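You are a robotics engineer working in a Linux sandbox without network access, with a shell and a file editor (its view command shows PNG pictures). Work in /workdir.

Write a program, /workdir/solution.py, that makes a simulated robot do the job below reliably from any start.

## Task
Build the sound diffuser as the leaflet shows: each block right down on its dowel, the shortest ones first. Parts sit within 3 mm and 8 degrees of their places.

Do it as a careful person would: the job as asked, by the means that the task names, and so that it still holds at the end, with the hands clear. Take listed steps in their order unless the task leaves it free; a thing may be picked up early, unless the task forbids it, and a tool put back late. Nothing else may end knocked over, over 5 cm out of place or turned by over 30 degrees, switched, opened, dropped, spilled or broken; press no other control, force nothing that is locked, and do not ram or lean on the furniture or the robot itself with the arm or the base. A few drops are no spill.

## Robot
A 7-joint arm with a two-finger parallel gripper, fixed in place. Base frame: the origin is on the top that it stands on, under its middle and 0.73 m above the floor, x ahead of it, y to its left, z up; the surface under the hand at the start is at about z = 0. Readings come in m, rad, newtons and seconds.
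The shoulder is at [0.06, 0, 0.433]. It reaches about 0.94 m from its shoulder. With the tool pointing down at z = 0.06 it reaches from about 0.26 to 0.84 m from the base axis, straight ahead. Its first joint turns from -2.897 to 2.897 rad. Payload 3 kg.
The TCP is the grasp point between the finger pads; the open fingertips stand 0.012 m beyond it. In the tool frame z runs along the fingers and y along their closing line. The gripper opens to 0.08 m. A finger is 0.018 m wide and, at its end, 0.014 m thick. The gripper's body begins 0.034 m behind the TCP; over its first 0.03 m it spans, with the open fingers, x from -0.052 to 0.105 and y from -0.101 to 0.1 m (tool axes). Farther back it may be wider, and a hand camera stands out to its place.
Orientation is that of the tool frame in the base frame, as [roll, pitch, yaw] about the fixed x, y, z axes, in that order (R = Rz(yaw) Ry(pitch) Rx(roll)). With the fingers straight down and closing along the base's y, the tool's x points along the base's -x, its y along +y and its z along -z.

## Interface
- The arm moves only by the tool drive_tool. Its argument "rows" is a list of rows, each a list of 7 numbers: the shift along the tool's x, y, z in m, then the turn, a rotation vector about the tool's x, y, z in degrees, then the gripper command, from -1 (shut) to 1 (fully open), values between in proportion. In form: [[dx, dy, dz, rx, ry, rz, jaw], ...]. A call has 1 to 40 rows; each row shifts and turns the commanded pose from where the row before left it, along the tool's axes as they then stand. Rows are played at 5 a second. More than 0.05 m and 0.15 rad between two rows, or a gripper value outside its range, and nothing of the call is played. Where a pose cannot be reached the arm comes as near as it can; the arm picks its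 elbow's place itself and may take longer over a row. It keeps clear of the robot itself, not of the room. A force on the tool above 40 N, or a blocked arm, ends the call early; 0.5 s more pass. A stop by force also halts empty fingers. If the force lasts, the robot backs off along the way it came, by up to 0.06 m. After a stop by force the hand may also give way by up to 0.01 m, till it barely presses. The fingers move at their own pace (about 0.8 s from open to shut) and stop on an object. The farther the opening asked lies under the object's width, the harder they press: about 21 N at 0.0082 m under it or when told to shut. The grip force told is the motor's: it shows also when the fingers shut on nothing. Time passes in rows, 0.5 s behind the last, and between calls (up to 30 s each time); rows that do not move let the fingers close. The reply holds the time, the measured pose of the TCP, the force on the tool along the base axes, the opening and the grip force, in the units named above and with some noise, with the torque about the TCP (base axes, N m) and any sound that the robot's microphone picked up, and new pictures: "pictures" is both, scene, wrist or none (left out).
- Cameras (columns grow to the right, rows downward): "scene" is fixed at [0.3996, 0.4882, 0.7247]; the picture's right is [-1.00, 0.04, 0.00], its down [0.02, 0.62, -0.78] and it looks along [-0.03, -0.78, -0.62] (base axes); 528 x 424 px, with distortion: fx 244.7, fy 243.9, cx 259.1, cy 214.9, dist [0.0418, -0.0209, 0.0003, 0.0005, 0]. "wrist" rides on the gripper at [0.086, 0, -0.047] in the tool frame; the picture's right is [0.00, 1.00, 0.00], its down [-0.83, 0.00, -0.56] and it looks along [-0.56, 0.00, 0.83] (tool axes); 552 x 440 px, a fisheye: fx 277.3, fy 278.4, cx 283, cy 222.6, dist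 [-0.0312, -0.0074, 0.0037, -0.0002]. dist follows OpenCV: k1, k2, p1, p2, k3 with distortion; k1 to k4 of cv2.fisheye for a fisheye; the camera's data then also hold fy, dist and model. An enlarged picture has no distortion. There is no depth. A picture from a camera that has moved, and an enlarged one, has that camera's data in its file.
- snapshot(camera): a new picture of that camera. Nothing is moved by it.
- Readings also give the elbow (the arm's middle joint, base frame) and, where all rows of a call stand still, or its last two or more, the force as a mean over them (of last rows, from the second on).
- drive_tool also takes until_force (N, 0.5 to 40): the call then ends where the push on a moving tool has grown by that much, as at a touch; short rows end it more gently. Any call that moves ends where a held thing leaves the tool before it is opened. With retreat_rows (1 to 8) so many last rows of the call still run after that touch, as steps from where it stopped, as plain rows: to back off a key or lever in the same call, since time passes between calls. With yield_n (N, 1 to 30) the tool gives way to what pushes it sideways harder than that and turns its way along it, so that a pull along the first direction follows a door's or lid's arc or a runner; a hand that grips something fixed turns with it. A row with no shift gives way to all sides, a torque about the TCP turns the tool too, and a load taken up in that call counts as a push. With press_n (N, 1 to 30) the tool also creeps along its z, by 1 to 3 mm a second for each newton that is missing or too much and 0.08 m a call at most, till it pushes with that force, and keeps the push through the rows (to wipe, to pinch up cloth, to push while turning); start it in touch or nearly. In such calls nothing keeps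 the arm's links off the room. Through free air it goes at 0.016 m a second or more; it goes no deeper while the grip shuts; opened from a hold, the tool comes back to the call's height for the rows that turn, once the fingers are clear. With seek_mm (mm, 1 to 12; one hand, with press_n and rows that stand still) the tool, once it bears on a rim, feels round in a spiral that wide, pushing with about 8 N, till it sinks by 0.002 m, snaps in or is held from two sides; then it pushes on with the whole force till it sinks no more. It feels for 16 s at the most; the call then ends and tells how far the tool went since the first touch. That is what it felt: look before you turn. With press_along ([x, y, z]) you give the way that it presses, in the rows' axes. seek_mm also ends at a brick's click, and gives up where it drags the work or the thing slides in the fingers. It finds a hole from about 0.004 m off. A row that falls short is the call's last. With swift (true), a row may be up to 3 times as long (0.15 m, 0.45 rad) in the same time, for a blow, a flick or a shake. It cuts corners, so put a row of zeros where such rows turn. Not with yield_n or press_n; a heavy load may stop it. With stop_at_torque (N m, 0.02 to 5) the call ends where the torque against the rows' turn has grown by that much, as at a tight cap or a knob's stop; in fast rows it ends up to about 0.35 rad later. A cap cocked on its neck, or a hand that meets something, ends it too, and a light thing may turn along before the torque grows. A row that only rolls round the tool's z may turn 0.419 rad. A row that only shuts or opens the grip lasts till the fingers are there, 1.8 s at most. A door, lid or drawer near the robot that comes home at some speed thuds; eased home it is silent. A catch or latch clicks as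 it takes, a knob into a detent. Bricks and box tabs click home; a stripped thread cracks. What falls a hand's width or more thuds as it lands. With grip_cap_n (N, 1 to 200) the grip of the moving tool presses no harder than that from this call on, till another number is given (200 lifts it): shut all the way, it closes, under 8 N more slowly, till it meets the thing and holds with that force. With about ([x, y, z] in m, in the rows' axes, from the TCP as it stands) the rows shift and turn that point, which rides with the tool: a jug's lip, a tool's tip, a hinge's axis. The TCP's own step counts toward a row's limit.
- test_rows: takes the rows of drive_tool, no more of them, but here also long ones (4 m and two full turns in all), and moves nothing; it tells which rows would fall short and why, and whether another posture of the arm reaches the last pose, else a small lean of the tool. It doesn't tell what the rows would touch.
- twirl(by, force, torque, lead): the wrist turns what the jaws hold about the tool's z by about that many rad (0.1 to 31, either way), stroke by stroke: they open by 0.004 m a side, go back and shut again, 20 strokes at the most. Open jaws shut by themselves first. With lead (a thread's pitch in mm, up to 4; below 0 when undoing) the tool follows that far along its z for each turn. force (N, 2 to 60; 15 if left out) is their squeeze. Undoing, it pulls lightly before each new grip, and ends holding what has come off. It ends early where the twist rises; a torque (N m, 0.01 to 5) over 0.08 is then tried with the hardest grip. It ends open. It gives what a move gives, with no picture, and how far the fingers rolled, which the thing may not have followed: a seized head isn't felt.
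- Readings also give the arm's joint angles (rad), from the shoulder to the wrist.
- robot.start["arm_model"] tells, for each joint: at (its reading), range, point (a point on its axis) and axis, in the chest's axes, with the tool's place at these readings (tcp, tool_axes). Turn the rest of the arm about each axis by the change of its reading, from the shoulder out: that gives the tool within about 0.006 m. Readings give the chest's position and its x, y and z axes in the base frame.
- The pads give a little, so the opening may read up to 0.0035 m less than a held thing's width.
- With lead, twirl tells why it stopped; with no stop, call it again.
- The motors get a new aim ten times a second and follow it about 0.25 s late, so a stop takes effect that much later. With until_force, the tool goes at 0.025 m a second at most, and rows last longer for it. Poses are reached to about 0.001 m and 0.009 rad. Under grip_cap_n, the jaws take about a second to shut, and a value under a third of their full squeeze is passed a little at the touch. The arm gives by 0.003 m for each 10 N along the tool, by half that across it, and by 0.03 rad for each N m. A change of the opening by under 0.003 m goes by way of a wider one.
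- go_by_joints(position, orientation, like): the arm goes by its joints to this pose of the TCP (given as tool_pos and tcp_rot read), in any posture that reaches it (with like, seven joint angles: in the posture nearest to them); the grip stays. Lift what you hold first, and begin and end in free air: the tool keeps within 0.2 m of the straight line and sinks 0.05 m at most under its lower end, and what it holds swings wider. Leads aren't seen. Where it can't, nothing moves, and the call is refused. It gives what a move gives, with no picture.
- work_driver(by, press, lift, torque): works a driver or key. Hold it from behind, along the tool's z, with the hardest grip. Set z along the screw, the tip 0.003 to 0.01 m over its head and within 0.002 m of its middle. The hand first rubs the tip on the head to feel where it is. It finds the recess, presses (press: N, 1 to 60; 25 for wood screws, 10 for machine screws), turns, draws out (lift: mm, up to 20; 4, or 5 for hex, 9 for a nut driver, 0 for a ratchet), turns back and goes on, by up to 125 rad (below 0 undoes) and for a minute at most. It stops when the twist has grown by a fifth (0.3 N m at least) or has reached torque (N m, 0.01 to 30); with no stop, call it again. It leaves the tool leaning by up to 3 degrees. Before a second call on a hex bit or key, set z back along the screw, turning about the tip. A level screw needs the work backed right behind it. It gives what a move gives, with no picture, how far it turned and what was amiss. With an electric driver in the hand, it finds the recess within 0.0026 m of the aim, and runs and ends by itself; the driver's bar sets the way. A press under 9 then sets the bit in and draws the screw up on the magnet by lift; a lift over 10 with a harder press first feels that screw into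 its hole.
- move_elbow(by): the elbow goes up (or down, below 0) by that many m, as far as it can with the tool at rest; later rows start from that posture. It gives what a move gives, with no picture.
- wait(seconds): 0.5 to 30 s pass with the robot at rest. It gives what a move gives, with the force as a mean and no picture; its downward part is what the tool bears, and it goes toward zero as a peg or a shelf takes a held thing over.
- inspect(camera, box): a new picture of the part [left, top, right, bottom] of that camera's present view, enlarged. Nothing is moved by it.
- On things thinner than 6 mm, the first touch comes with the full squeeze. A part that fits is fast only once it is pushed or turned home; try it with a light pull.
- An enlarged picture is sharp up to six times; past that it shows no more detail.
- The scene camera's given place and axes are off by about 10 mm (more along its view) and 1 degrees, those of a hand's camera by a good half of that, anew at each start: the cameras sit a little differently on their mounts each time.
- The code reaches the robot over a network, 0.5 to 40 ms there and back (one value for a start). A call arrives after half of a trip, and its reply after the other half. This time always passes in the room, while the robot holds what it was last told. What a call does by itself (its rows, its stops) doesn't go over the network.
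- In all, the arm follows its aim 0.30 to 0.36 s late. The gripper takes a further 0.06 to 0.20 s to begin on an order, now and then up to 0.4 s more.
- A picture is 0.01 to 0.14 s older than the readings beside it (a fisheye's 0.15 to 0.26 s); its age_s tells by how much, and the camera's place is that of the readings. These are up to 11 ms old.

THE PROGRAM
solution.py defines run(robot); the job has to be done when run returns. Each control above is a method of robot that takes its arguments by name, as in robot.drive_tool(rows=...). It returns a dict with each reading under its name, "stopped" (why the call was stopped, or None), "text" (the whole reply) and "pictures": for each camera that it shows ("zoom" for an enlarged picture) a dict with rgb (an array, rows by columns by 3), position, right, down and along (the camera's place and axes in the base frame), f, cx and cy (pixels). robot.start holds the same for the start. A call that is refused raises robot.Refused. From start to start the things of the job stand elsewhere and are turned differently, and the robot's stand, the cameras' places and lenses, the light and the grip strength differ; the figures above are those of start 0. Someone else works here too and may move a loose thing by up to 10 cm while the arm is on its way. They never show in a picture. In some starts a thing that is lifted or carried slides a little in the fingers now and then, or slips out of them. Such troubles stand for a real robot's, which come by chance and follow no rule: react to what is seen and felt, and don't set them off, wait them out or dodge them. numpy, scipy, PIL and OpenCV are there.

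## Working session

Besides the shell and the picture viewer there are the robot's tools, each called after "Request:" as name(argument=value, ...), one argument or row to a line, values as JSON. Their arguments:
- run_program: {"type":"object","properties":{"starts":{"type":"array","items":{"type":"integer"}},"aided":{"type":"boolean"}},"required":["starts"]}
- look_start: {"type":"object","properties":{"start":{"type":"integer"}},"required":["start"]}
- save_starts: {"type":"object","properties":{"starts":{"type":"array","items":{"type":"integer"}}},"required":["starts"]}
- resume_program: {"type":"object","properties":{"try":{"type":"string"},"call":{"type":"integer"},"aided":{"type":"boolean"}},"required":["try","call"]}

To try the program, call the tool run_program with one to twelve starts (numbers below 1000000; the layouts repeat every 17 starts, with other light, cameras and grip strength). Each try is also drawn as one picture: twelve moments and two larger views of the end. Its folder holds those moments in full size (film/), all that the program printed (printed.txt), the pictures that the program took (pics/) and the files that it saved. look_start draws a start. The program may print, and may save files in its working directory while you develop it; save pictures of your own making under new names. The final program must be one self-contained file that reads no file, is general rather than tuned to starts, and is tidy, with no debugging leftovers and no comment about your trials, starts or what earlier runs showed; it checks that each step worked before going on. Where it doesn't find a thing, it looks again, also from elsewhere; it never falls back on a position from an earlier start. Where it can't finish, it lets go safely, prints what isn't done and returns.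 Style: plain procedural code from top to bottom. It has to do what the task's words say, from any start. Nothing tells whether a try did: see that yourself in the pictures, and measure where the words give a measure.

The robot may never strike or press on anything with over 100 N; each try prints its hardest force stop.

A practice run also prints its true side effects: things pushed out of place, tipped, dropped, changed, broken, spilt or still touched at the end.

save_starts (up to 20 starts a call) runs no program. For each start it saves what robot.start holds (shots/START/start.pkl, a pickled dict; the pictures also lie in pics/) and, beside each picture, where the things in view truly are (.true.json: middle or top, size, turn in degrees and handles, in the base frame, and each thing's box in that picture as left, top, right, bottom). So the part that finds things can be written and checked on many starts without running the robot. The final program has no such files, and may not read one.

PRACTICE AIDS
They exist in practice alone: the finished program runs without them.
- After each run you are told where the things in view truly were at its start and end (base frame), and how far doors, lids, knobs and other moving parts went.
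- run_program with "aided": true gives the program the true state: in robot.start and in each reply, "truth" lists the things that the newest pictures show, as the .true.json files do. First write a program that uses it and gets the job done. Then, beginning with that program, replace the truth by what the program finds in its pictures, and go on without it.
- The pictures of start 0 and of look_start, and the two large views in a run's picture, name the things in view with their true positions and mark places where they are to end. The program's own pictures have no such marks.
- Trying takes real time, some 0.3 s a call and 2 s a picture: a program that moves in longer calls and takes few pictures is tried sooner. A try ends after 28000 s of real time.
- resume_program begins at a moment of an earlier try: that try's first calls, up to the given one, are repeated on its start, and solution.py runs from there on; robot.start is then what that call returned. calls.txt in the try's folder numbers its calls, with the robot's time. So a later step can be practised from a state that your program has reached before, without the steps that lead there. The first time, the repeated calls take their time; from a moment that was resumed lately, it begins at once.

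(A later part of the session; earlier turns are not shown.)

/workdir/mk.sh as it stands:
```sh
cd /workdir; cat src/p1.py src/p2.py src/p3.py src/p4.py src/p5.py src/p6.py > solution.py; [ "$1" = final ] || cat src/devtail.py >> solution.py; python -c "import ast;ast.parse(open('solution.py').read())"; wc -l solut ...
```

```bash
cd /workdir; cat src/p4.py src/p5.py
```

```text
# ---------------------------------------------------------------- the arm's kinematics and its clearance

def learn_arm(start):
    model, chest = start["arm_model"], np.array(start["chest position"])
    S["arm"] = {"at": np.array(model["at"]), "range": np.array(model["range"]),
                "points": np.array(model["point"]) + chest, "axes": unit(np.array(model["axis"])),
                "p": np.array(model["tcp"]) + chest, "R": Rotation.from_matrix(model["tool_axes"]).as_matrix().T}
    S["pivot"] = S["arm"]["points"][0] * [1, 1, 0]


def forward(q):
    """For rows of joint angles: the tool's place and axes, and each joint's point and axis."""
    arm = S["arm"]
    R, shift, points, axes = np.tile(np.eye(3), (len(q), 1, 1)), np.zeros((len(q), 3)), [], []
    for point, axis, angle in zip(arm["points"], arm["axes"], (q - arm["at"]).T[..., None, None]):
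        points.append(R @ point + shift)
        axes.append(R @ axis)
        cross = np.cross(np.eye(3), axis)
        R = R @ (np.eye(3) + np.sin(angle) * cross + (1 - np.cos(angle)) * (cross @ cross))
        shift = points[-1] - R @ point
    return R @ arm["p"] + shift, R @ arm["R"], np.stack(points, 1), np.stack(axes, 1)


def inverse(p, R, seeds, rounds=40):
    """Joint angles near the seeds for rows of tool poses, kept off the joints' ends, and which rows were reached."""
    low, high = S["arm"]["range"].T + [[0.03], [-0.03]]
    q, reached = np.clip(seeds, low, high), np.zeros(len(seeds), bool)
    for _ in range(rounds):
        rest = np.flatnonzero(~reached)
        if len(rest) == 0:
            break
        place, axes, points, spins = forward(q[rest])
        miss = np.hstack([p[rest] - place, 0.3 * turn_between(axes, R[rest])])
        reached[rest] = np.linalg.norm(miss, axis=1) < 2e-4
        slopes = np.concatenate([np.cross(spins, place[:, None] - points), 0.3 * spins], 2)
        for _ in range(2):
            step = (slopes @ np.linalg.solve(slopes.swapaxes(1, 2) @ slopes + 2e-4 * np.eye(6), miss[..., None]))[..., 0]
            slopes[((q[rest] <= low) & (step < 0)) | ((q[rest] >= high) & (step > 0))] = 0
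        q[rest] = np.clip(q[rest] + step / np.maximum(np.abs(step).max(1, keepdims=True) / 0.4, 1), low, high)
    return q, reached


def bearing(p):
    return np.arctan2(p[..., 1], p[..., 0] - S["pivot"][0])


def distance_out(p):
    return np.linalg.norm((p - S["pivot"])[..., :2], axis=-1)


def plain_posture(p, R):
    """Rough joint angles for rows of tool poses, with the elbow up and the whole arm in one upright plane."""
    q = np.tile([0, -0.1, 0, 2.7, 0, 0.6, 0], (len(p), 1))
    q[:, 0] = bearing(p)
    middle = S["arm"]["range"][6].mean()
    q[:, 6] = (q[:, 0] - np.arctan2(-R[:, 0, 1], R[:, 1, 1]) - middle + np.pi) % (2 * np.pi) - np.pi + middle
    return q


def gaps(first, second):
    """For pairs of boxes, the widest gap along any axis that could part them; below zero where they overlap."""
    a, b = first[:, 4], second[:, 4]
    apart = np.einsum("nij,nj->ni", first[:, 1:4], second[:, 0] - first[:, 0])
    cosine = first[:, 1:4] @ second[:, 1:4].swapaxes(1, 2)
    size = np.abs(cosine)
    by_first = np.abs(apart) - a - np.einsum("nij,nj->ni", size, b)
    by_second = np.abs(np.einsum("nij,ni->nj", cosine, apart)) - b - np.einsum("nij,ni->nj", size, a)
    i, k = [1, 2, 0], [2, 0, 1]
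    by_edges = (np.abs(apart[:, k, None] * cosine[:, i] - apart[:, i, None] * cosine[:, k])
                - a[:, i, None] * size[:, k] - a[:, k, None] * size[:, i]
                - b[:, None, i] * size[:, :, k] - b[:, None, k] * size[:, :, i]) / np.sqrt(np.maximum(1 - size ** 2, 1e-3))
    return np.maximum(np.maximum(by_first, by_second).max(1), np.where(size < 0.9995, by_edges, -1).max((1, 2)))


def point_gaps(points, boxes):
    """Distance from each point to each box."""
    local = points @ boxes[:, 1:4].reshape(-1, 3).T - np.einsum("bij,bj->bi", boxes[:, 1:4], boxes[:, 0]).ravel()
    beyond = np.maximum(np.abs(local) - boxes[:, 4].ravel(), 0).reshape(*points.shape[:-1], -1, 3)
    return np.sqrt(np.einsum("...i,...i", beyond, beyond))


def clearance(parts, p, R, obstacles, enough=0.03):
    """For rows of poses of a body made of boxes, its least gap to the obstacles."""
    moving = placed(parts, p, R)
    pose, part, other = np.nonzero(
        point_gaps(moving[:, :, 0], obstacles) < (np.linalg.norm(parts[:, 4], axis=1) + enough)[:, None])
    least = np.full(len(p), enough)
    np.minimum.at(least, pose, gaps(moving[pose, part], obstacles[other]))
    return least


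def arm_clearance(q, obstacles):
    """For rows of joint angles, the least gap of the elbow, forearm and wrist, taken as balls."""
    _, _, points, axes = forward(q)
    elbow, wrist, flange, side = points[:, 3], points[:, 4], points[:, 6], axes[:, 5]
    balls = [elbow + (wrist - elbow) * share for share in (0, 0.3, 0.55, 0.8, 1)] + [flange]
    balls += [wrist + (elbow - wrist) * share + side * 0.075 * sign for share in (0, 0.2) for sign in (1, -1)]
    spaces = point_gaps(np.stack(balls, 1), obstacles) - 0.06
    own = (obstacles[:, None, 0] == STAND[1:, 0]).all(-1).any(-1)
    return np.minimum(spaces[:, :, ~own].min((1, 2)), spaces[:, 3:6, own].min((1, 2), initial=1))


def room():
    """The robot's stand, the desk, the jig, and walls for whatever stands behind the desk and at its ends."""
    inner, outer = PLATE_SIDE / 2 + 0.001, PLATE_SIDE / 2 + 0.012
    stops = [box(np.multiply(signs, low), np.multiply(signs, [outer, outer, STOP_TOP]))
             for signs in ([1, 1, 1], [1, -1, 1], [-1, 1, 1], [-1, -1, 1])
             for low in ([inner, 0.05, 0], [0.05, inner, 0])]
    (left, _), (right, back) = S["desk"]
    walls = [box([-2, back, 0], [2, 2, 2]), box([-2, -2, 0], [left, 2, 2]), box([right, -2, 0], [2, 2, 2])]
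    level = [box([-2, -2, -0.2], [2, 2, 0]), box(BOARD * [-0.5, -0.5, 0], BOARD * [0.5, 0.5, 1])]
    return np.concatenate([STAND, placed([*level, *stops, *walls], *S["jig"])])


def from_desk_edge(spots):
    p, R = S["jig"]
    local = (spots[..., :2] - p[:2]) @ R[:2, :2]
    return np.minimum(local - S["desk"][0], S["desk"][1] - local).min(-1)


def bulk(thing):
    """A thing as an obstacle: the plate with its dowels, the leaflet with the prop behind it."""
    parts = body_boxes(thing["kind"])
    if thing["kind"] == "plate":
        reach = np.array([DOWEL_WIDTH / 2, DOWEL_WIDTH / 2, 0])
        parts = [*parts, *(box(cell_place(cell) - reach, cell_place(cell) + reach + Z * DOWEL_HEIGHT)
                           for cell in S["pattern"] if cell not in S["built"])]
    if thing["kind"] == "leaflet":
        parts = grown(parts, [0, 0, 0.06])
        parts[:, 0, 2] -= 0.06
    return placed(parts, thing["p"], thing["R"])


def obstacles(*skip):
    return np.concatenate([room(), *(bulk(thing) for thing in S["things"] if not any(thing is s for s in skip))])


def load_boxes():
    """The hand and what it holds, in the tool frame."""
    parts = hand_boxes(S["reading"]["gripper_width"])
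    held = S["held"]
    return np.concatenate([parts, placed(body_boxes(held["kind"]), *held["in hand"])]) if held else parts


# ---------------------------------------------------------------- routes through free air

JOINT_REACH = np.array([0.35, 0.35, 0.25, 0.35, 0.15, 0.2, 0.1])


def leaning(bearings, leans, spins):
    """Tool axes that point down and lean back towards the robot; with no spin, the camera is on the robot's side."""
    angles = np.stack(np.broadcast_arrays(bearings, np.pi + leans, spins), -1)
    return Rotation.from_euler("ZYZ", angles).as_matrix()


def around(bearings, radii, heights):
    return S["pivot"] + np.stack(np.broadcast_arrays(radii * np.cos(bearings), radii * np.sin(bearings), heights), -1)


def posture_clearance(q, world):
    """Least gap of arm, hand and load; none where the plate would be carried aslant."""
    p, R, _, _ = forward(q)
    least = np.minimum(clearance(load_boxes(), p, R, world), arm_clearance(q, world))
    if S["held"] and S["held"]["kind"] == "plate":
        least[(R @ S["held"]["in hand"][1])[:, 2, 2] < np.cos(0.12)] = -1
    return least


def stepping_stones(ends, count):
    """Random postures over the ground between two given ones, some of them close to either."""
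    random = S["random"].uniform
    p, R, _, _ = forward(ends)
    which = np.arange(count) % 2
    turns = random(bearing(p).min() - 0.25, bearing(p).max() + 0.25, count)
    places = around(turns, random(0.19, distance_out(p).max() + 0.06, count),
                    p[:, 2].min() + random(0, 1, count) ** 1.5 * (max(p[:, 2].max(), 0.28) + 0.05 - p[:, 2].min()))
    spins = random(ends[:, 6].min() - 0.8, ends[:, 6].max() + 0.8, count)
    axes = leaning(turns, random(0, 0.55, count), spins)
    level = random(0, 1, count) < (1 if S["held"] and S["held"]["kind"] == "plate" else 0.4)
    axes[level] = (turn(np.outer(turns - bearing(p)[which] - spins + ends[which, 6], Z)) @ R[which])[level]
    seeds = plain_posture(places, axes)
    near = np.arange(count) % 5 == 0
    places[near] = (p[which] + random([-0.05, -0.05, 0], [0.05, 0.05, 0.12], (count, 3)))[near]
    axes[near] = (turn(random(-1, 1, (count, 3)) * [0.1, 0.1, 0.6]) @ R[which])[near]
    seeds[near] = ends[which[near]]
    q, reached = inverse(places, axes, seeds, 25)
    return q[reached]


def route(start, goal, margin=0.012):
    """Postures that lead from one to the other in straight joint moves, clear of everything and low with a load."""
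    world = obstacles(S["held"])
    nodes = np.array([start, goal])
    room_at = posture_clearance(nodes, world)

    def is_free(a, b):
        count = 3 + int(np.abs(nodes[a] - nodes[b]) @ JOINT_REACH / 0.012)
        need = min(margin, room_at[a] - 0.002, room_at[b] - 0.002)
        line = np.linspace(nodes[a], nodes[b], count)
        sag = forward(line)[0][:, 2]
        if sag.min() < min(sag[0], sag[-1]) - 0.04:
            return False
        return all(posture_clearance(part, world).min() >= need for part in (line[1::3], line))

    if is_free(0, 1) and not (S["held"] and np.abs(start - goal) @ JOINT_REACH > 0.4):
        return [goal]
    for count in (1000 if S["held"] else 400, 1500, 3000):
        stones = stepping_stones(nodes[:2], count)
        spaces = posture_clearance(stones, world)
        nodes, room_at = np.vstack([nodes[:2], stones[spaces > margin]]), np.r_[room_at[:2], spaces[spaces > margin]]
        length = cdist(nodes * JOINT_REACH, nodes * JOINT_REACH)
        toll = 1 + 0.004 / room_at.clip(0.005)
        if S["held"]:
            p = forward(nodes)[0]
            toll += 6 * (p[:, 2] - p[:2, 2].min()).clip(0) + 20 * (0.12 - from_desk_edge(p)).clip(0)
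        cost = (length + 3 * length ** 2 + 0.02) * (toll + toll[:, None])
        near = length <= np.sort(length)[:, min(40, len(nodes) - 1), None]
        cost[~(near | near.T)] = 0
        tried = set()
        for _ in range(250):
            before = dijkstra(csr_matrix(cost), indices=1, return_predecessors=True)[1]
            path = [0]
            while before[path[-1]] >= 0:
                path.append(before[path[-1]])
            if len(path) == 1:
                break
            for a, b in zip(path, path[1:]):
                if (a, b) not in tried and not is_free(a, b):
                    cost[a, b] = cost[b, a] = 0
                tried.add((a, b))
            if all(cost[a, b] for a, b in zip(path, path[1:])):
                kept = [0]
                for here, after in zip(path[1:], path[2:]):
                    if not is_free(kept[-1], after):
                        kept.append(here)
                return [*nodes[kept[1:]], goal]
    return None


# ---------------------------------------------------------------- choosing grips

# Starts for the search of a posture: plain, elbow swung to either side, and wrist turned to either side.
POSTURE_SHIFTS = np.array([[0, 0, 0, 0, 0, 0, 0]] + [
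    np.multiply(shift, [sign, 1, sign, 1, sign, 1, sign]) for sign in (1, -1)
    for shift in ([-0.6, 0, 0.7, 0, 0, 0, 0], [0.6, 0.7, 0, 0.2, 1.2, 0, -0.5], [-1.0, 0.6, 1.2, 0.2, -1.2, 0, 1.0])])


def tracks(p, R, world):
    """For rows of tool paths, each a few poses: the best posture to begin each in, and its cost."""
    each = len(POSTURE_SHIFTS)
    seeds = (plain_posture(p[:, 0], R[:, 0])[:, None] + POSTURE_SHIFTS).reshape(-1, 7)
    p, R = np.repeat(p, each, 0), np.repeat(R, each, 0)
    first, good = inverse(p[:, 0], R[:, 0], seeds)
    q, cost = first.copy(), np.zeros(len(first))
    for index in range(p.shape[1]):
        rows = np.flatnonzero(good)
        if len(rows):
            after, reached = inverse(p[rows, index], R[rows, index], q[rows], 12)
            good[rows] = reached & (np.abs(after - q[rows]).max(1) < 0.6) & (arm_clearance(after, world) > 0.008)
            q[rows] = after
        slack = np.minimum(q - S["arm"]["range"][:, 0], S["arm"]["range"][:, 1] - q)
        cost = np.maximum(cost, np.abs(q[:, 2]) + np.abs(q[:, 4]) + 8 * (0.15 - slack).clip(0).sum(1))
    cost = np.where(good, cost, np.inf).reshape(-1, each)
    return first.reshape(-1, each, 7)[np.arange(len(cost)), cost.argmin(1)], cost.min(1)


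def strokes(p, R, rise, world):
    """The same for paths straight down to each tool pose from so far above it."""
    heights = np.outer(rise, np.linspace(1, 0, 4))
    return tracks(p[:, None] + heights[..., None] * Z, np.repeat(R[:, None], 4, 1), world)


def grips(block, corners):
    """Ways to take a block from above: tool place, tool axes, the width held, and how awkward each is."""
    axes, half = block["R"].T, body_boxes(block["kind"])[0, 4]
    rising = np.abs(axes[:, 2]).argmax()
    up = axes[rising] * np.sign(axes[rising, 2])
    lines = [(axes[index], SIDE, 0) for index in (0, 1) if index != rising]
    if rising == 2 and corners:
        lines += [(unit(axes[0] + sign * axes[1]), SIDE * 2 ** 0.5, 3) for sign in (1, -1)]
    rows = []
    for line, width, awkward in lines:
        for closing in (line, -line):
            level = np.cross(closing, -up)
            shifts = [0] if width > SIDE else [0, -0.006, 0.006] if rising == 2 else np.array([0, -0.5, 0.5]) * half[2]
            for lean in np.radians([0, 10, -10, 20, -20, 30, -30, 40, 45, 50, 60, 65]):
                R = np.column_stack([level, closing, -up]) @ turn(Y * lean)
                tips = 0.012 * np.cos(lean) + 0.009 * abs(np.sin(lean))
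                for deep in (0.019, 0.0125) if rising == 2 else (0.024, 0.017):
                    for shift in shifts:
                        p = block["p"] + up * (half[rising] - deep + tips) + level * shift
                        rows.append((p, R, width, awkward + 2.5 * lean ** 2 + 0.8 * (deep < 0.018) + 0.7 * (shift != 0)))
    return [np.array(column) for column in zip(*rows)]


def stroke_clearance(parts, p, R, world, heights=(0, 0.008, 0.02, 0.035, 0.05)):
    return np.min([clearance(parts, p + Z * height, R, world, 0.012) for height in heights], 0)


def tool_for(in_hand, p, R):
    """The tool pose that brings a held thing to a given pose."""
    axes = R @ np.swapaxes(in_hand[1], -1, -2)
    return p - (axes @ in_hand[0][..., None])[..., 0], axes


def pose_in_hand(thing, p, R):
    back = np.swapaxes(R, -1, -2)
    return (back @ (thing["p"] - p)[..., None])[..., 0], back @ thing["R"]


def rise_for(parts, p, R, world, least=0.05):
    """How far a body has to go straight up from a pose to be in the open, and its least gap on the way."""
    heights = np.arange(least, 0.135, 0.01)
    spaces = clearance(parts, p + np.outer(heights, Z), np.tile(R, (len(heights), 1, 1)), world, 0.018)
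    best = (spaces - heights * 0.02).argmax()
    return heights[best], spaces[:best + 1].min()


def plan_picks(block, goals, corners):
    """Feasible grips on a block after which it can be set down in one of the goal poses, each with its cost."""
    world = obstacles()
    p, R, width, cost = grips(block, corners)
    opening, space = np.zeros(len(p)), np.full(len(p), -1.0)
    for held in np.unique(width):
        for spare in (0.007, 0.012, 0.020):
            rows = np.flatnonzero(width == held)
            found = stroke_clearance(hand_boxes(held + spare), p[rows], R[rows], world)
            better = found > space[rows]
            opening[rows[better]], space[rows[better]] = held + spare, found[better]
    cost += 500 * (0.007 - space).clip(0)
    rows = np.flatnonzero(space > 0.002)
    others, in_hand = obstacles(block), pose_in_hand(block, p[rows], R[rows])
    landing = np.full(len(rows), -1.0)
    for goal in goals:
        there = tool_for(in_hand, *goal)
        for held in np.unique(width[rows]):
            found = clearance(hand_boxes(held + 0.006), *there, others, 0.006)
            landing = np.where(width[rows] == held, np.maximum(landing, found), landing)
    cost[rows] += 300 * (0.006 - landing)
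    rows = rows[landing > 0.0015]
    rows = rows[np.argsort(cost[rows])[:60]]
    if len(rows) == 0:
        return []
    rise = np.zeros(len(rows))
    for index, row in enumerate(rows):
        load = placed(body_boxes(block["kind"]), *pose_in_hand(block, p[row], R[row]))
        rise[index], least = rise_for(np.concatenate([hand_boxes(opening[row]), load]), p[row], R[row], others)
        cost[row] += np.inf if least < 0.001 else 0
    q, strain = strokes(p[rows], R[rows], rise, world)
    return [{"block": block, "in hand": pose_in_hand(block, p[row], R[row]), "width": width[row], "opening": opening[row],
             "rise": rise[index], "q": q[index], "cost": cost[row] + strain[index]}
            for index, row in enumerate(rows) if np.isfinite(cost[row] + strain[index])]


def plan_landing(thing, in_hand, width, goals):
    """Of some poses for a thing held so, those it can be lowered into, best first: number, posture above it, cost."""
    world, now = obstacles(thing), np.array(S["reading"]["joint angles"])
    parts = np.concatenate([hand_boxes(width), placed(body_boxes(thing["kind"]), *in_hand)])
    p, R = tool_for(in_hand, *(np.array(column) for column in zip(*goals)))
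    space = clearance(hand_boxes(width + 0.005), p, R, world, 0.008)
    rows = np.flatnonzero(space > 0)
    if len(rows) == 0:
        return []
    rise = np.array([rise_for(parts, p[row], R[row], world, 0.02)[0] for row in rows])
    q, cost = strokes(p[rows], R[rows], rise, world)
    cost += 300 * (0.008 - space[rows]) + np.abs(q - now) @ JOINT_REACH
    return [(rows[index], q[index], cost[index]) for index in np.argsort(cost) if np.isfinite(cost[index])]


def best_pick(choices, corners=False):
    """Of some blocks, each with its goal poses: the easiest grip that the arm can also set down, with those goals."""
    plans = [(plan["cost"] + S["setbacks"] * S["random"].uniform(0, 0.8), plan, goals)
             for block, goals in choices for plan in plan_picks(block, goals, corners)]
    for _, plan, goals in sorted(plans, key=lambda row: row[0])[:25]:
        if plan_landing(plan["block"], plan["in hand"], plan["width"], goals):
            return plan, goals
    return None, None


def plan_view_pose(target, towards, distance, side, lowest):
    """Postures, best first, with the camera on a given side of a point and looking at it."""
    random, count = S["random"], 240
    towards, now = unit(np.array(towards, float)), np.array(S["reading"]["joint angles"])
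    back = unit(towards + random.normal(0, 1, (count, 3)) * np.linspace(0.02, 0.3, count)[:, None])
    across = unit(np.cross(random.normal(0, 1, (count, 3)), back))
    sight = np.stack([np.cross(across, -back), across, -back], -1)
    R = sight @ turn(np.outer(random.uniform(0.2, 0.65, count), Y))
    p = target + back * distance * random.uniform(0.95, 1.15, (count, 1)) - R @ CAMERA_IN_HAND
    q, reached = inverse(p, R, plain_posture(p, R), 25)
    cost = 6 * np.linalg.norm(back - towards, axis=1) + np.abs(q - now) @ JOINT_REACH + np.abs(q[:, 2]) + np.abs(q[:, 4])
    cost -= 2 * R[:, :, 0] @ side
    good = reached & (posture_clearance(q, obstacles(S["held"])) > 0.02) & (p[:, 2] > lowest)
    return q[good][np.argsort(cost[good])]


# ---------------------------------------------------------------- choosing where to work

def desk_spots():
    p, R = S["jig"]
    return p + lattice(*(np.arange(low, high, 0.01) for low, high in S["desk"].T)) @ R[:, :2].T


def elbow_room(spots, above, *skip):
    """Level distance from each spot to the nearest thing that stands higher than a given height."""
    world = obstacles(*skip)
    world = world[world[:, 0, 2] + (np.abs(world[:, 1:4, 2]) * world[:, 4]).sum(1) > above]
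    return np.min([point_gaps(spots * [1, 1, 0] + Z * z, world).min(1) for z in (0.02, 0.085)], 0)


def building_site(plate):
    """A place on the desk with room for the plate and for the hand all round it, near the first blocks."""
    spots = desk_spots()
    spots = spots[(off_board(spots) > PLATE_SIDE / 2 + 0.014) & (from_desk_edge(spots) > PLATE_SIDE / 2 + 0.02)
                  & (elbow_room(spots, 0.015, plate) > PLATE_SIDE * 0.75)]
    if len(spots) == 0:
        raise Trouble("there is no free place to build on")
    first = min(loose_blocks(), key=lambda block: HEIGHT[block["kind"]])
    cost = (0.5 * np.linalg.norm(spots - first["p"], axis=1) + 3 * (0.17 - from_desk_edge(spots)).clip(0)
            + 5 * (0.21 - elbow_room(spots, 0.05, plate)).clip(0) + 3 * (np.abs(distance_out(spots) - 0.43) - 0.08).clip(0))
    return spots[cost.argmin()] + Z * PLATE_THICK


def parking_spots(block):
    """The best few places, on the desk or the board, where a block can be set down and taken again from any side."""
    spots, size = desk_spots(), np.linalg.norm(body_boxes(block["kind"])[0, 4, 1:]) + 0.004
    spots[:, 2] = np.where(off_board(spots) < 0, BOARD[2], 0)
    beside_plate = np.abs((spots - S["plate"]["p"]) @ S["plate"]["R"][:, :2]).max(1) - PLATE_SIDE / 2
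    spots = spots[(np.abs(off_board(spots)) > size) & (from_desk_edge(spots) > size + 0.03)
                  & (beside_plate > size + 0.02) & (elbow_room(spots, 0.015, block) > size + 0.02)]
    cost = (0.5 * np.linalg.norm(spots - block["p"], axis=1) + 3 * (0.12 - from_desk_edge(spots)).clip(0)
            + 8 * (0.13 - elbow_room(spots, 0.025, block)).clip(0) + 3 * (np.abs(distance_out(spots) - 0.43) - 0.1).clip(0))
    return [spot for spot, _, _ in peaks(spots, [0], np.exp(-cost)[None], 4, 0.06)]


def parking_poses(block, spot, lying):
    spins = [turn(Z * angle) @ S["jig"][1] for angle in np.radians(np.arange(0, 360, 30))]
    if lying:
        return [(spot + Z * SIDE / 2, spin @ turn(Y * np.pi / 2) @ turn(Z * quarter * np.pi / 2))
                for spin in spins[::3] for quarter in range(4)]
    return [(spot + Z * HEIGHT[block["kind"]] / 2, spin) for spin in spins]


def plan_plate_exit(plate):
    """A grip on two dowels, and a way out for the plate: up over the stops, aside from under the stand, up again.

    Returns the posture to begin in and the tool's poses from above the dowels on."""
    world, everything = obstacles(plate), obstacles()
    low, high = np.r_[plate["p"][:2], STOP_TOP + 0.007 + PLATE_THICK], STAND[0, 0, 2] + 0.035 + PLATE_THICK
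    low[2] = max(low[2], plate["p"][2] + 0.012)
    slab = body_boxes("plate")
    slab[0, [0, 4], 2] += DOWEL_HEIGHT / 2
    moves = np.array([(*shift, spin) for shift in lattice(*[np.arange(-0.09, 0.091, 0.005)] * 2)
                      for spin in np.radians(np.arange(-45, 46, 7.5))])
    stages = [(0, low[2]), (0.34, low[2]), (0.67, low[2]), (1, low[2]), *((1, z) for z in np.linspace(low[2], high, 5)[1:])]
    level = turn(Z * heading(plate["R"]))

    def poses(moves, share, z):
        return np.insert(low[:2] + moves[:, :2] * share, 2, z, 1), turn(np.outer(moves[:, 2] * share, Z)) @ level

    space = np.full(len(moves), 0.015)
    tall = world[world[:, 0, 2] > STOP_TOP]
    for stage in stages[:0:-1]:
        space = np.minimum(space, clearance(slab, *poses(moves, *stage), tall, 0.015))
        moves, space = moves[space > 0.002], space[space > 0.002]
        if len(moves) == 0:
            raise Trouble("the plate has no way out")
    cost = -400 * space + 5 * np.linalg.norm(moves[:, :2], axis=1) + 0.3 * np.abs(moves[:, 2])
    order = np.argsort(cost)[:24]
    path = [poses(moves[order], *stage) for stage in stages]
    options = []
    for diagonal in np.radians([45, 135, 225, 315]):
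        for lean in np.radians([0, 10, -10, 20, -20, 28]):
            R = plate["R"] @ leaning(diagonal, lean, 0)
            p = plate["p"] + plate["R"][:, 2] * (0.012 * np.cos(lean) + 0.009 * abs(np.sin(lean)) + 0.002)
            if stroke_clearance(hand_boxes(0.078), p[None], R[None], world)[0] > 0.005:
                tool = [tool_for(pose_in_hand(plate, p, R), *pose) for pose in path]
                least = np.min([clearance(hand_boxes(0.065), *pose, world, 0.012) for pose in tool], 0)
                for row in np.flatnonzero(least > 0.005):
                    options.append(([p + Z * 0.07, p, *(pose[0][row] for pose in tool)], [R, R, *(pose[1][row] for pose in tool)],
                                    cost[order[row]] - 300 * least[row] + 2 * lean ** 2))
    if not options:
        raise Trouble("the plate's dowels cannot be gripped")
    p, R, cost = (np.array(column) for column in zip(*options))
    q, strain = tracks(p, R, everything)
    best = (cost + strain).argmin()
    if not np.isfinite(strain[best]):
        raise Trouble("the plate is out of reach")
    return q[best], list(zip(p[best], R[best]))
```

```bash
cd /workdir; cat src/p6.py; cat src/devtail.py
```

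```text
# ---------------------------------------------------------------- moving

def act(name, **arguments):
    """One call to the robot. Keeps the readings and the held thing's pose up to date; returns why it stopped early."""
    try:
        S["reading"] = getattr(S["robot"], name)(**arguments)
    except S["robot"].Refused as refusal:
        raise Trouble(f"the robot refused a move: {refusal}")
    held = S["held"]
    if held:
        p, R = tool_pose()
        if S["reading"]["gripper_width"] < min(held["width"], SIDE) - 0.012:
            S.update(held=None, doubt=(held["p"] + p) / 2, things=apart_from(held))
            del held["in hand"]
            raise Trouble(f"the {held['kind']} part slipped out of the fingers")
        held["p"], held["R"] = p + R @ held["in hand"][0], R @ held["in hand"][1]
    return S["reading"]["stopped"]


def set_jaw(opening):
    S["jaw"] = float(np.clip(opening / 0.04 - 1, -1, 1))
    act("drive_tool", rows=[[0, 0, 0, 0, 0, 0, S["jaw"]]] * 3)


def glide(p, R, pace=0.012, guard=None):
    """Straight to a pose, by so many metres a row; with a guard in newtons, it ends at a touch and says so."""
    here, axes = tool_pose()
    spin = Rotation.from_matrix(axes.T @ R).as_rotvec()
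    count = max(int(np.ceil(max(np.linalg.norm(p - here) / pace, np.linalg.norm(spin) / (8 * pace)))), 1)
    rows = [[*((p - here) @ axes @ turn(spin * index / count) / count), *np.degrees(spin / count), S["jaw"]]
            for index in range(count)]
    rows = np.array(rows + [[0, 0, 0, 0, 0, 0, S["jaw"]]]).tolist()
    for first in range(0, len(rows), 40):
        if act("drive_tool", rows=rows[first:first + 40], **({"until_force": guard} if guard else {})):
            return True
    return False


def slide(p, R, pace=0.005, guard=5):
    """A guarded straight move that is not meant to touch anything."""
    if glide(p, R, pace, guard):
        S["doubt"] = p
        raise Trouble("the hand met something on its way")


def lift(height):
    p, R = tool_pose()
    glide(p + Z * height, R)


def swing(q):
    p, R, _, _ = forward(q[None])
    if act("go_by_joints", position=p[0].tolist(), orientation=Rotation.from_matrix(R[0]).as_euler("xyz").tolist(),
           like=q.tolist()):
        S["doubt"] = tool_pose()[0]
        raise Trouble("the arm met something on its way")


def travel(goals):
    """Goes to the first of some postures that a clear route leads to, and returns its number."""
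    for index, goal in enumerate(goals[:3]):
        way = route(np.array(S["reading"]["joint angles"]), goal)
        if way:
            for q in way:
                swing(q)
            return index
    raise Trouble("no clear route was found")


def look():
    act("wait", seconds=0.5)
    return make_view(S["robot"].snapshot(camera="wrist")["pictures"]["wrist"], S["reading"])


def look_at(target, towards, distance, side, lowest):
    """A view of a point from a given side, as a list that is empty if there is no way to get one."""
    postures = plan_view_pose(target, towards, distance, side, lowest)
    if len(postures) == 0:
        return []
    travel(postures)
    return [look()]


def take_hold(thing, width):
    set_jaw(0)
    if abs(S["reading"]["gripper_width"] - width) > 0.005:
        set_jaw(max(width, S["reading"]["gripper_width"]) + 0.008)
        S.update(doubt=thing["p"], things=apart_from(thing))
        raise Trouble(f"the fingers did not close on the {thing['kind']} part")
    thing.update({"in hand": pose_in_hand(thing, *tool_pose()), "width": width})
    S["held"] = thing


def let_go(spare):
    held, S["held"] = S["held"], None
    del held["in hand"]
    set_jaw(held["width"] + spare)


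# ---------------------------------------------------------------- looking over the work

def ring_posture(bearing):
    """A posture close to the robot and high over the desk, with the camera looking down and outwards."""
    p, R = around(np.array([bearing]), 0.24, 0.28), leaning(np.array([bearing]), 0.35, 0)
    return inverse(p, R, plain_posture(p, R))[0][0]


def first_sweep():
    """Draws the hand in, and takes views from a ring of poses round the robot, beginning at the nearer end."""
    p, _ = tool_pose()
    start, ring = bearing(p), np.radians([-115, -85, -60, -35, -10, 15, 45])
    glide(around(start, 0.24, max(p[2], 0.3)), leaning(start, 0.35, 0), 0.015)
    ring = ring if start < ring.mean() else ring[::-1]
    for angle in np.linspace(start, ring[0], int(abs(ring[0] - start) / 0.8) + 1, endpoint=False)[1:]:
        swing(ring_posture(angle))
    views = []
    for angle in ring:
        swing(ring_posture(angle))
        views.append(look())
    return views


def board_views():
    """Views from above along the board, with the camera on the side away from the robot."""
    p, R = S["jig"]
    along = R[:, 0] * np.sign(R[:, 0] @ (p - tool_pose()[0]))
    views = []
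    for offset in (-0.3, -0.17, 0, 0.17, 0.3):
        place = p + along * offset + Z * 0.05
        outward = unit((place - S["pivot"]) * [1, 1, 0])
        views += look_at(place, Z + 0.2 * outward, 0.26, outward, 0.2)
    return views


def first_survey():
    """Finds the plate, the leaflet and the blocks, and learns how the camera sits on the hand."""
    views = first_sweep()
    measure_grey(views)
    plate, dot = find_plate(views, BOARD[2], {})
    S["dot"] = dot
    fit(views, [plate], [], (10, 4), FLAT[:2], True, match_dot)
    fit(views, [plate], [], (4, 3, 2), FLAT, True)
    leaflet, S["pattern"], S["dot"] = find_leaflet(views)
    align_plate(plate, dot)
    S.update(jig=find_jig(views, plate), plate=plate, things=[plate, leaflet])
    S["desk"] = find_desk(views)
    views += board_views()
    fit(views, [plate], [], (10, 4), FLAT[:2], True, match_dot)
    fit(views, [plate], [], (4, 3, 2), FLAT, True)
    for kind in sorted(HEIGHT, key=HEIGHT.get, reverse=True):
        find_standing(views, kind)
    fit(views, S["things"], S["things"], (3, 2), FLAT, True)
    S["jig"] = find_jig(views, plate)
    S["desk"] = find_desk(views)
    S["surveyed"] = True
    S["doubt"] = plate["p"] if any(map(missing, HEIGHT)) else None


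def check_block(views, block):
    """Fits a block to new views: True where they show it, False where they show that it is gone, else None."""
    trial = dict(block)
    fit(views, [trial], apart_from(block), (8, 5, 3, 2))
    share, points = colour_match(views, trial, apart_from(block))
    if (points >= 6 and share < 0.45) or (trial["seen"] >= 40 and trial["agrees"] < 0.2):
        return False
    if trial["seen"] >= 15 and trial["agrees"] > 0.45:
        block.update(p=trial["p"], R=trial["R"])
        return True
    return None


def forget(block):
    S["things"] = apart_from(block)
    S["built"].pop(block.get("cell"), None)
    S["doubt"] = block["p"]


def refresh(view):
    """Checks the loose blocks near the hand against a new view."""
    p, _ = tool_pose()
    for block in sorted(loose_blocks(), key=lambda block: np.linalg.norm(block["p"] - p), reverse=True):
        if np.linalg.norm(block["p"] - p) < 0.2 and check_block([view], block) is False:
            forget(block)
    if S["doubt"] is not None:
        raise Trouble("a block is no longer where it was")


def fit_held(view):
    """Measures how the held block sits between the fingers, where it may have slid or swung."""
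    held = S["held"]
    p, R = tool_pose()
    ways = np.diag([0.004, 0.0005, 0.004, 0.01, 0.1, 0.01]) @ np.kron(np.eye(2), R.T)
    trials = []
    for slid, swung in [(0, 0), (0.008, 0), (0, 0.2), (0, -0.2), (0.008, 0.25), (0.008, -0.25), (0, 0.5), (0, -0.5)]:
        spin = turn(R[:, 1] * swung)
        trials.append(dict(held, p=p + spin @ (held["p"] - p) - Z * slid, R=spin @ held["R"]))
        fit([view], trials[-1:], [], (24, 12, 8, 4, 3, 2, 2) if len(trials) > 1 else (4, 3, 2, 2), ways)
        if trials[-1]["agrees"] > 0.75:
            break
    best = max(trials, key=lambda trial: trial["agrees"])
    held["agrees"] = best["agrees"]
    if best["agrees"] > 0.4:
        held.update(p=best["p"], R=best["R"])
        held["in hand"] = pose_in_hand(held, p, R)


def settle_built():
    for block in S["things"]:
        if "cell" in block:
            block["p"], block["R"] = seat_poses(block["cell"])[0]


def fit_plate(views, reaches=(8, 5, 3, 2, 2), calibrate=False):
    plate = S["plate"]
    trial = dict(plate)
    fit(views, [trial], apart_from(plate), reaches, FLAT, calibrate)
    plate.update(agrees=trial["agrees"], seen=trial["seen"])
    if trial["seen"] >= 20 and trial["agrees"] < 0.35:
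        S["doubt"] = plate["p"]
        raise Trouble("the plate is no longer where it was")
    if trial["seen"] >= 20:
        plate.update(p=trial["p"], R=trial["R"])
        settle_built()


def refind_plate(views):
    """Searches the views for the plate, on the desk, on the jig or on top of other things."""
    plate = S["plate"]
    loose = [thing for thing in apart_from(plate) if "cell" not in thing]
    for level in (0, BOARD[2], STOP_TOP, 0.04, 0.064):
        try:
            trial, dot = find_plate(views, level, S["built"])
            align_plate(trial, S["dot"] if S["built"] else dot)
        except Trouble:
            continue
        blocks = [dict(block, p=trial["p"] + (block["p"] - plate["p"]) @ plate["R"] @ trial["R"].T, R=trial["R"])
                  for block in S["things"] if "cell" in block]
        fit(views, [trial], loose + blocks, (10, 8, 6, 4, 3, 2), FREE)
        trial = levelled(trial, (0, BOARD[2])) or trial
        if trial["agrees"] > 0.45 and trial["seen"] > 60:
            plate.update(trial)
            S["things"] = [plate, *apart_from(plate)]
            settle_built()
            return


def adopt_if_seated(block):
    """Counts a block as built if it sits on a free dowel of its colour."""
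    for cell, kind in S["pattern"].items():
        if kind == block["kind"] and cell not in S["built"]:
            for p, R in seat_poses(cell):
                if np.linalg.norm(p - block["p"]) < 0.0025 and np.linalg.norm(turn_between(R, block["R"])) < 0.09:
                    block["cell"], S["built"][cell] = cell, kind


def take_stock(views):
    """Checks every part against some views, and looks in them for those that are missing."""
    plate = S["plate"]
    try:
        if len(apart_from(plate)) == len(S["things"]):
            raise Trouble("the plate has been lost")
        fit_plate(views)
    except Trouble:
        S["things"] = apart_from(plate)
        refind_plate(views)
    for block in [thing for thing in S["things"] if thing["kind"] in HEIGHT]:
        if check_block(views, block) is False:
            forget(block)
    for kind in sorted(HEIGHT, key=HEIGHT.get, reverse=True):
        if missing(kind):
            find_fallen(views, kind)
    for block in loose_blocks():
        if "hole unseen" in block:
            find_hole(views, block)
        adopt_if_seated(block)
    settle_built()


def views_round(place):
    """Three views of a place from above, from different sides."""
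    outward = unit((place - S["pivot"]) * [1, 1, 0])
    views, start = [], S["random"].uniform(0, 2 * np.pi)
    for angle in start + np.arange(3) * 2 * np.pi / 3:
        side = turn(Z * angle) @ outward
        views += look_at(place * [1, 1, 0] + Z * 0.04, Z + 0.5 * side, 0.24, side, 0.17)
    return views


def look_over():
    """Looks round the place where something went wrong, then farther afield, till all parts are found again."""
    p, R = S["jig"]
    place = S["doubt"]
    farther = [S["plate"]["p"], *(p + R[:, 0] * offset for offset in (-0.4, -0.2, 0, 0.2, 0.4))]
    for target in [place, place, *sorted(farther, key=lambda target: np.linalg.norm(target - place))]:
        views = views_round(target)
        if len(views) > 1:
            take_stock(views)
        if len(S["things"]) == len(S["pattern"]) + 2:
            S["doubt"] = None
            return
    raise Trouble("not all parts can be found")


# ---------------------------------------------------------------- the steps of the job

def plate_needs_moving():
    """Whether the plate lies askew, or where something hangs over the blocks' places."""
    plate, reach = S["plate"], PLATE_SIDE / 2 + 0.01
    room_needed = box([-reach, -reach, 0.005], [reach, reach, max(HEIGHT.values()) + 0.05])[None]
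    fixed = np.concatenate([room(), *(bulk(thing) for thing in S["things"] if thing["kind"] == "leaflet")])
    hemmed_in = clearance(room_needed, plate["p"][None], plate["R"][None], fixed)[0] < 0
    return not S["built"] and (hemmed_in or levelled(plate, [0]) is None)


def lift_plate():
    """Takes the plate by two dowels, and brings it out from under the robot's stand."""
    plate = S["plate"]
    q, path = plan_plate_exit(plate)
    in_hand = pose_in_hand(plate, *path[1])
    set_jaw(0.078)
    travel([q])
    view = look()
    fit_plate([view], (5, 3, 2))
    refresh(view)
    p, R = tool_for(in_hand, plate["p"], plate["R"])
    slide(p + Z * 0.02, R)
    slide(p, R, 0.002, 3)
    take_hold(plate, PITCH * 2 ** 0.5 + DOWEL_WIDTH)
    way = [(p, R), path[2], path[5], path[-1]]
    glide(*way[1], 0.004)
    for done in (2, 3):
        if glide(*way[done], 0.004, 5):
            for pose in way[done - 1::-1]:
                glide(*pose, 0.002, 8)
            let_go(0.014)
            raise Trouble("the plate met something on its way out")


def lay_plate():
    """Lays the held plate on the open desk, square with the jig."""
    site, level = building_site(S["plate"]), S["jig"][1]
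    set_down([(site, level @ turn(Z * quarter * np.pi / 2)) for quarter in range(4)])


def calibrate_at_plate():
    """Looks at the plate from all four sides, which shows exactly how the camera sits and where the plate lies."""
    plate = S["plate"]
    views = []
    start = tool_pose()[1][:, 0] * [1, 1, 0]
    for quarter in range(4):
        side = unit(turn(Z * quarter * np.pi / 2) @ start)
        views += look_at(plate["p"], Z + 0.4 * side, 0.15 + 0.06 * (quarter % 2), side, 0.05)
    fit(views, [plate], [], (10, 4), FLAT[:2], False, match_dot)
    fit_plate(views, (10, 6, 4, 3, 2, 2), True)
    S["calibrated"] = True


def hover(goals):
    """Brings the held thing over one of some goal poses; returns that pose and a view from there."""
    held = S["held"]
    for _ in range(3):
        landings = plan_landing(held, held["in hand"], held["width"], goals)
        index = landings[travel([q for _, q, _ in landings])][0]
        view, p, R = look(), held["p"], held["R"]
        if held["kind"] in HEIGHT:
            fit_held(view)
        if np.linalg.norm(held["p"] - p) < 0.004 and np.linalg.norm(turn_between(held["R"], R)) < 0.07:
            return index, view
    raise Trouble(f"the {held['kind']} part keeps shifting in the fingers")


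def set_down(goals):
    """Stands the held thing on the desk in one of some poses, lets go and draws back."""
    held = S["held"]
    goal = goals[hover(goals)[0]]
    p, R = tool_for(held["in hand"], *goal)
    if not glide(p + Z * 0.01, R, 0.003, 3):
        glide(p - Z * 0.008, R, 0.0008, 2)
    let_go(0.014)
    held["p"], held["R"] = np.r_[held["p"][:2], goal[0][2]], goal[1]
    lift(0.05)


def pick(plan):
    block = plan["block"]
    set_jaw(plan["opening"])
    travel([plan["q"]])
    view = look()
    refresh(view)
    if block["R"][2, 2] > 0.9:
        find_hole([view], block)
        if block["R"][2, 2] < 0:
            raise Trouble("the block stands upside down")
    p, R = tool_for(plan["in hand"], block["p"], block["R"])
    if stroke_clearance(hand_boxes(plan["opening"]), p[None], R[None], obstacles())[0] < 0.0005:
        raise Trouble("the fingers have no room at the block")
    slide(p + Z * 0.028, R)
    slide(p, R, 0.003, 3)
    take_hold(block, plan["width"])
    lift(plan["rise"])


def seat_poses(cell):
    plate = S["plate"]
    p = plate["p"] + plate["R"] @ (cell_place(cell) + Z * HEIGHT[S["pattern"][cell]] / 2)
    return [(p, plate["R"] @ turn(Z * quarter * np.pi / 2)) for quarter in range(4)]


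def first_contact(cell):
    """How high over its seat a block meets its neighbours or its dowel."""
    return max([DOWEL_HEIGHT] + [HEIGHT[kind] for other, kind in S["built"].items()
                                 if np.abs(np.subtract(other, cell)).max() == 1])


# Where to try next, about the aim, when a block does not go down.
SEARCH = np.array([(0, 0), (0, 0), (1, 0), (-1, 0), (0, 1), (0, -1), (0, 0), (1, 1), (-1, -1), (1, -1), (-1, 1),
                   (2, 0), (-2, 0), (0, 2), (0, -2)]) * 0.0011


def seat(cell):
    """Lowers the held block on to its dowel, feeling for the way in if it lands on something."""
    block, entry = S["held"], first_contact(cell)
    quarter, view = hover(seat_poses(cell))
    fit_plate([view])
    for attempt, shift in enumerate(SEARCH):
        if attempt in (1, 6):
            view = look()
            fit_held(view)
            fit_plate([view])
        p, R = tool_for(block["in hand"], *seat_poses(cell)[quarter])
        p = p + S["plate"]["R"][:, :2] @ shift
        above = tool_pose()[0][2] - p[2]
        if above > entry + 0.005:
            glide(p + Z * (entry + 0.005), R, 0.005, 4)
        else:
            glide(p + Z * (above + 0.002), R, 0.001)
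        for height, pace in ((entry - 0.004, 0.001), (DOWEL_HEIGHT + 0.003, 0.0025), (-0.004, 0.001)):
            if tool_pose()[0][2] - p[2] > height and glide(p + Z * height, R, pace, 3):
                break
        if tool_pose()[0][2] - p[2] < 0.003:
            break
        lift(0.003)
    else:
        raise Trouble(f"the {block['kind']} block would not go on to its dowel")
    let_go(0.005)
    lift(0.045)
    block["p"], block["R"] = seat_poses(cell)[0]
    check_block([look()], block) is False and forget(block)
    adopt_if_seated(block)
    if cell not in S["built"] or S["doubt"] is not None:
        forget(block)
        raise Trouble(f"the {block['kind']} block does not sit on its dowel")
    settle_built()
    S["setbacks"] = 0


def next_cell():
    todo = [cell for cell in S["pattern"] if cell not in S["built"]]
    return min(todo, key=lambda cell: HEIGHT[S["pattern"][cell]], default=None)


def is_in_the_way(block):
    """Whether a loose block lies on the plate or close beside it."""
    reach = PLATE_SIDE / 2 + 0.015
    column = placed(box([-reach, -reach, -0.02], [reach, reach, 0.3])[None], S["plate"]["p"], S["plate"]["R"])
    return gaps(column, solid(block))[0] < 0


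def put_aside():
    """Sets the held block down on the open desk: upright if it can be done, else lying."""
    held = S["held"]
    for lying in (False, True):
        for spot in parking_spots(held):
            goals = parking_poses(held, spot, lying)
            if plan_landing(held, held["in hand"], held["width"], goals):
                return set_down(goals)
    raise Trouble("the block cannot be set down")


def build_step(cell):
    """Takes a block to its dowel; failing that, to the open desk for a better grip; failing that, clears a neighbour."""
    wanted = [block for block in loose_blocks() if block["kind"] == S["pattern"][cell]]
    astray = [block for block in loose_blocks() if is_in_the_way(block)]
    blocks = astray or wanted
    plan, _ = best_pick([(block, seat_poses(cell)) for block in blocks
                         if block["kind"] == S["pattern"][cell] and "hole unseen" not in block])
    if plan:
        pick(plan)
        return seat(cell)
    nearby = [other for other in loose_blocks() if not any(other is block for block in blocks)
              and any(np.linalg.norm(other["p"] - block["p"]) < 0.11 for block in blocks)]
    for group, lying in ((blocks, False), (blocks, True), (nearby, False), (nearby, True)):
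        choices = [[(block, parking_poses(block, spot, lying)) for spot in parking_spots(block)]
                   for block in group if not (lying and block["R"][2, 2] > 0.9)]
        for rank in range(4):
            plan, goals = best_pick([options[rank] for options in choices if rank < len(options)], corners=True)
            if plan:
                pick(plan)
                return set_down(goals)
    raise Trouble("no block can be gripped")


def back_off():
    """Draws the hand straight up from whatever it was doing."""
    p, R = tool_pose()
    if p[2] < 0.22 and S["held"] is not S.get("plate"):
        rise = rise_for(load_boxes(), p, R, obstacles(S["held"]), 0.04)[0]
        glide(p + Z * rise, R, 0.005, 10)


def next_step():
    """Does whatever is due next; returns True once the diffuser is complete."""
    if not S["surveyed"]:
        first_survey()
    elif S["held"] is S["plate"]:
        lay_plate()
    elif S["held"]:
        put_aside()
    elif S["doubt"] is not None:
        look_over()
    elif plate_needs_moving():
        lift_plate()
    elif not S["calibrated"]:
        calibrate_at_plate()
    elif next_cell():
        build_step(next_cell())
    else:
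        take_stock(views_round(S["plate"]["p"]))
        return next_cell() is None
    return False


def run(robot):
    S.clear()
    S.update(robot=robot, reading=robot.start, jaw=1.0, held=None, things=[], built={}, mount=np.zeros(6),
             random=np.random.default_rng(0), doubt=None, surveyed=False, calibrated=False, setbacks=0)
    learn_arm(robot.start)
    learn_camera(robot.start)
    troubled = False
    for _ in range(100):
        try:
            if troubled:
                troubled = False
                back_off()
            if S["setbacks"] > 8 or next_step():
                break
        except Trouble as trouble:
            print(f"Setback: {trouble}.")
            S["setbacks"] += 1
            troubled = True


# ---- development logging
import pickle as _pk, time as _tm, copy as _cp, traceback as _tb
np.set_printoptions(precision=2,suppress=True,linewidth=220)
_L=[]; _last={}
def _yaw(R): return np.degrees(np.arctan2(R[1,0],R[0,0]))
def _err(t):
    name='plate' if t['kind']=='plate' else t['kind']
    c=[x for x in _last.get('truth') or [] if name in x['name']]
    if not c: return ''
    x=min(c,key=lambda x:np.linalg.norm(np.array(x['centre'])-t['p']))
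    d=(t['p']-np.array(x['centre']))*1000
    return 'err %s yaw %.1f tilt %s/%.1f'%(np.round(d,1),(_yaw(t['R'])-x.get('yaw',0)+45)%90-45,x.get('tilt'),np.degrees(np.arccos(min(1,abs(t['R'][2,2])))))
class _Robot:
    def __init__(s,r): s.r=r; s.start=r.start; s.Refused=r.Refused; s.n=0; s.pic=0
    def __getattr__(s,name):
        def f(**k):
            s.n+=1
            try: o=getattr(s.r,name)(**k)
            except s.r.Refused as e: print('#%d REFUSED'%s.n,name,e); raise
            if name=='snapshot':
                _last['truth']=o.get('truth'); s.pic+=1
                _L.append(dict(n=s.n,pic={k:(cv2.imencode('.png',v)[1] if k=='rgb' else v) for k,v in o['pictures']['wrist'].items()},reading={k:v for k,v in S['reading'].items() if k!='pictures'},truth=o.get('truth'),S=_cp.deepcopy({k:v for k,v in S.items() if k not in('robot','reading')})))
            else:
                ex=[(k,o[k]) for k in o if k not in ('stopped','text','t','tool_pos','tcp_rot','force','mean force','ft_torque','gripper_width','finger_force','joint angles','elbow',"joints allow a turn about the tool's z of",'chest position','chest axes','pictures','truth','stops so far','taken')]
                if o['stopped'] or ex: print('  #%d %s z=%.4f w=%.4f F=%s: %s %s'%(s.n,name,o['tool_pos'][2],o['gripper_width'],o['force'],(o['stopped'] or '').replace('the force on the tool changed by as much as was asked; the commanded pose now lies on the row\'s line, as far along as the tool got','touch')[:150],[e for e in ex if not e[0].startswith('stopped')] or ''))
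                if name=='go_by_joints':
                    dq=np.abs(np.array(o['joint angles'])-k['like']).max()
                    if dq>0.15: print('  #%d posture off by %.2f'%(s.n,dq),np.array(k['like']),np.array(o['joint angles']))
            return o
        return f
def _wrap(name,before=None,after=None):
    g=globals()[name]
    def f(*a,**k):
        if before: before(*a,**k)
        r=g(*a,**k)
        if after: after(r,*a,**k)
        return r
    globals()[name]=f
def _t(): return '#%d t=%.0f'%(S['robot'].n,S['reading']['t'])
def _pick(pl):
    p,R=tool_for(pl['in hand'],pl['block']['p'],pl['block']['R'])
    print(_t(),'PICK',pl['block']['kind'],np.round(pl['block']['p'],3).tolist(),'head %.0f lean %.0f w %.0f/%.0f rise %.2f cost %.1f'%(np.degrees(np.arctan2(R[0,1],-R[1,1])),np.degrees(np.arcsin(R[2,0])),pl['width']*1e3,pl['opening']*1e3,pl['rise'],pl['cost']),np.round(pl['q'],1))
_wrap('pick',_pick,lambda r,pl:print('  in hand',pl['block']['in hand'][0]*1000,'w %.4f'%S['reading']['gripper_width']))
_wrap('forget',lambda b:print('  forget',b['kind'],b['p'].round(3).tolist()))
_wrap('find_hole',None,lambda r,v,b:print('  hole',{k:np.round(x,2).tolist() for k,x in r.items()},'up %.2f'%b['R'][2,2]))
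_wrap('take_stock',lambda v:_last.update(old=[id(t) for t in S['things']]),lambda r,v:print(_t(),'STOCK',len(S['things'])-2,[(t['kind'],t['p'].round(3).tolist(),'up %.2f agrees %.2f'%(t['R'][2,2],t['agrees']),_err(t)) for t in S['things'] if id(t) not in _last['old']]))
_wrap('take_hold',lambda t,w:print('  before grip',_err(t),'agrees %.2f'%t.get('agrees',0)))
_wrap('fit_held',None,lambda r,*a:print('  held',S['held']['in hand'][0]*1000,'agrees %.2f'%S['held']['agrees'],_err(S['held'])))
_wrap('fit_plate',None,lambda r,*a:print('  plate',S['plate']['p'][:2]*1000,'%.2f agrees %.2f of %d'%(_yaw(S['plate']['R']),S['plate']['agrees'],S['plate']['seen']),_err(S['plate'])))
_wrap('seat',lambda c:print(_t(),'SEAT',c))
_wrap('set_down',lambda *a:print(_t(),'SET DOWN',np.round(a[0][0][0],3).tolist()))
_wrap('let_go',lambda *a:print('  let go',_t(),'bottom %.1f'%(1000*(S['held']['p'][2]-HEIGHT.get(S['held']['kind'],2*PLATE_THICK)/2))))
_wrap('first_survey',None,lambda r:print(_t(),'SURVEY',len(S['things'])-2,'blocks; mount',S['mount'][:3]*1000,np.degrees(S['mount'][3:]),'min agrees %.2f'%min(t['agrees'] for t in S['things'])))
_wrap('calibrate_at_plate',None,lambda r:print(_t(),'mount',S['mount'][:3]*1000,np.degrees(S['mount'][3:])))
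_wrap('route',None,lambda r,*a,**k:(r is None or len(r)>3) and print('  route',r and len(r)))
_run=run
def run(robot):
    try: _run(_Robot(robot))
    except Exception: print(_tb.format_exc()[-900:])
    finally: _pk.dump(_L,open('log.pkl','wb')); print('\n'*12+'END',_t(),'built',len(S['built']),'cpu %.0f'%_tm.process_time())
```

```bash
cd /workdir; sh mk.sh
```

```text
1807 solution.py
```

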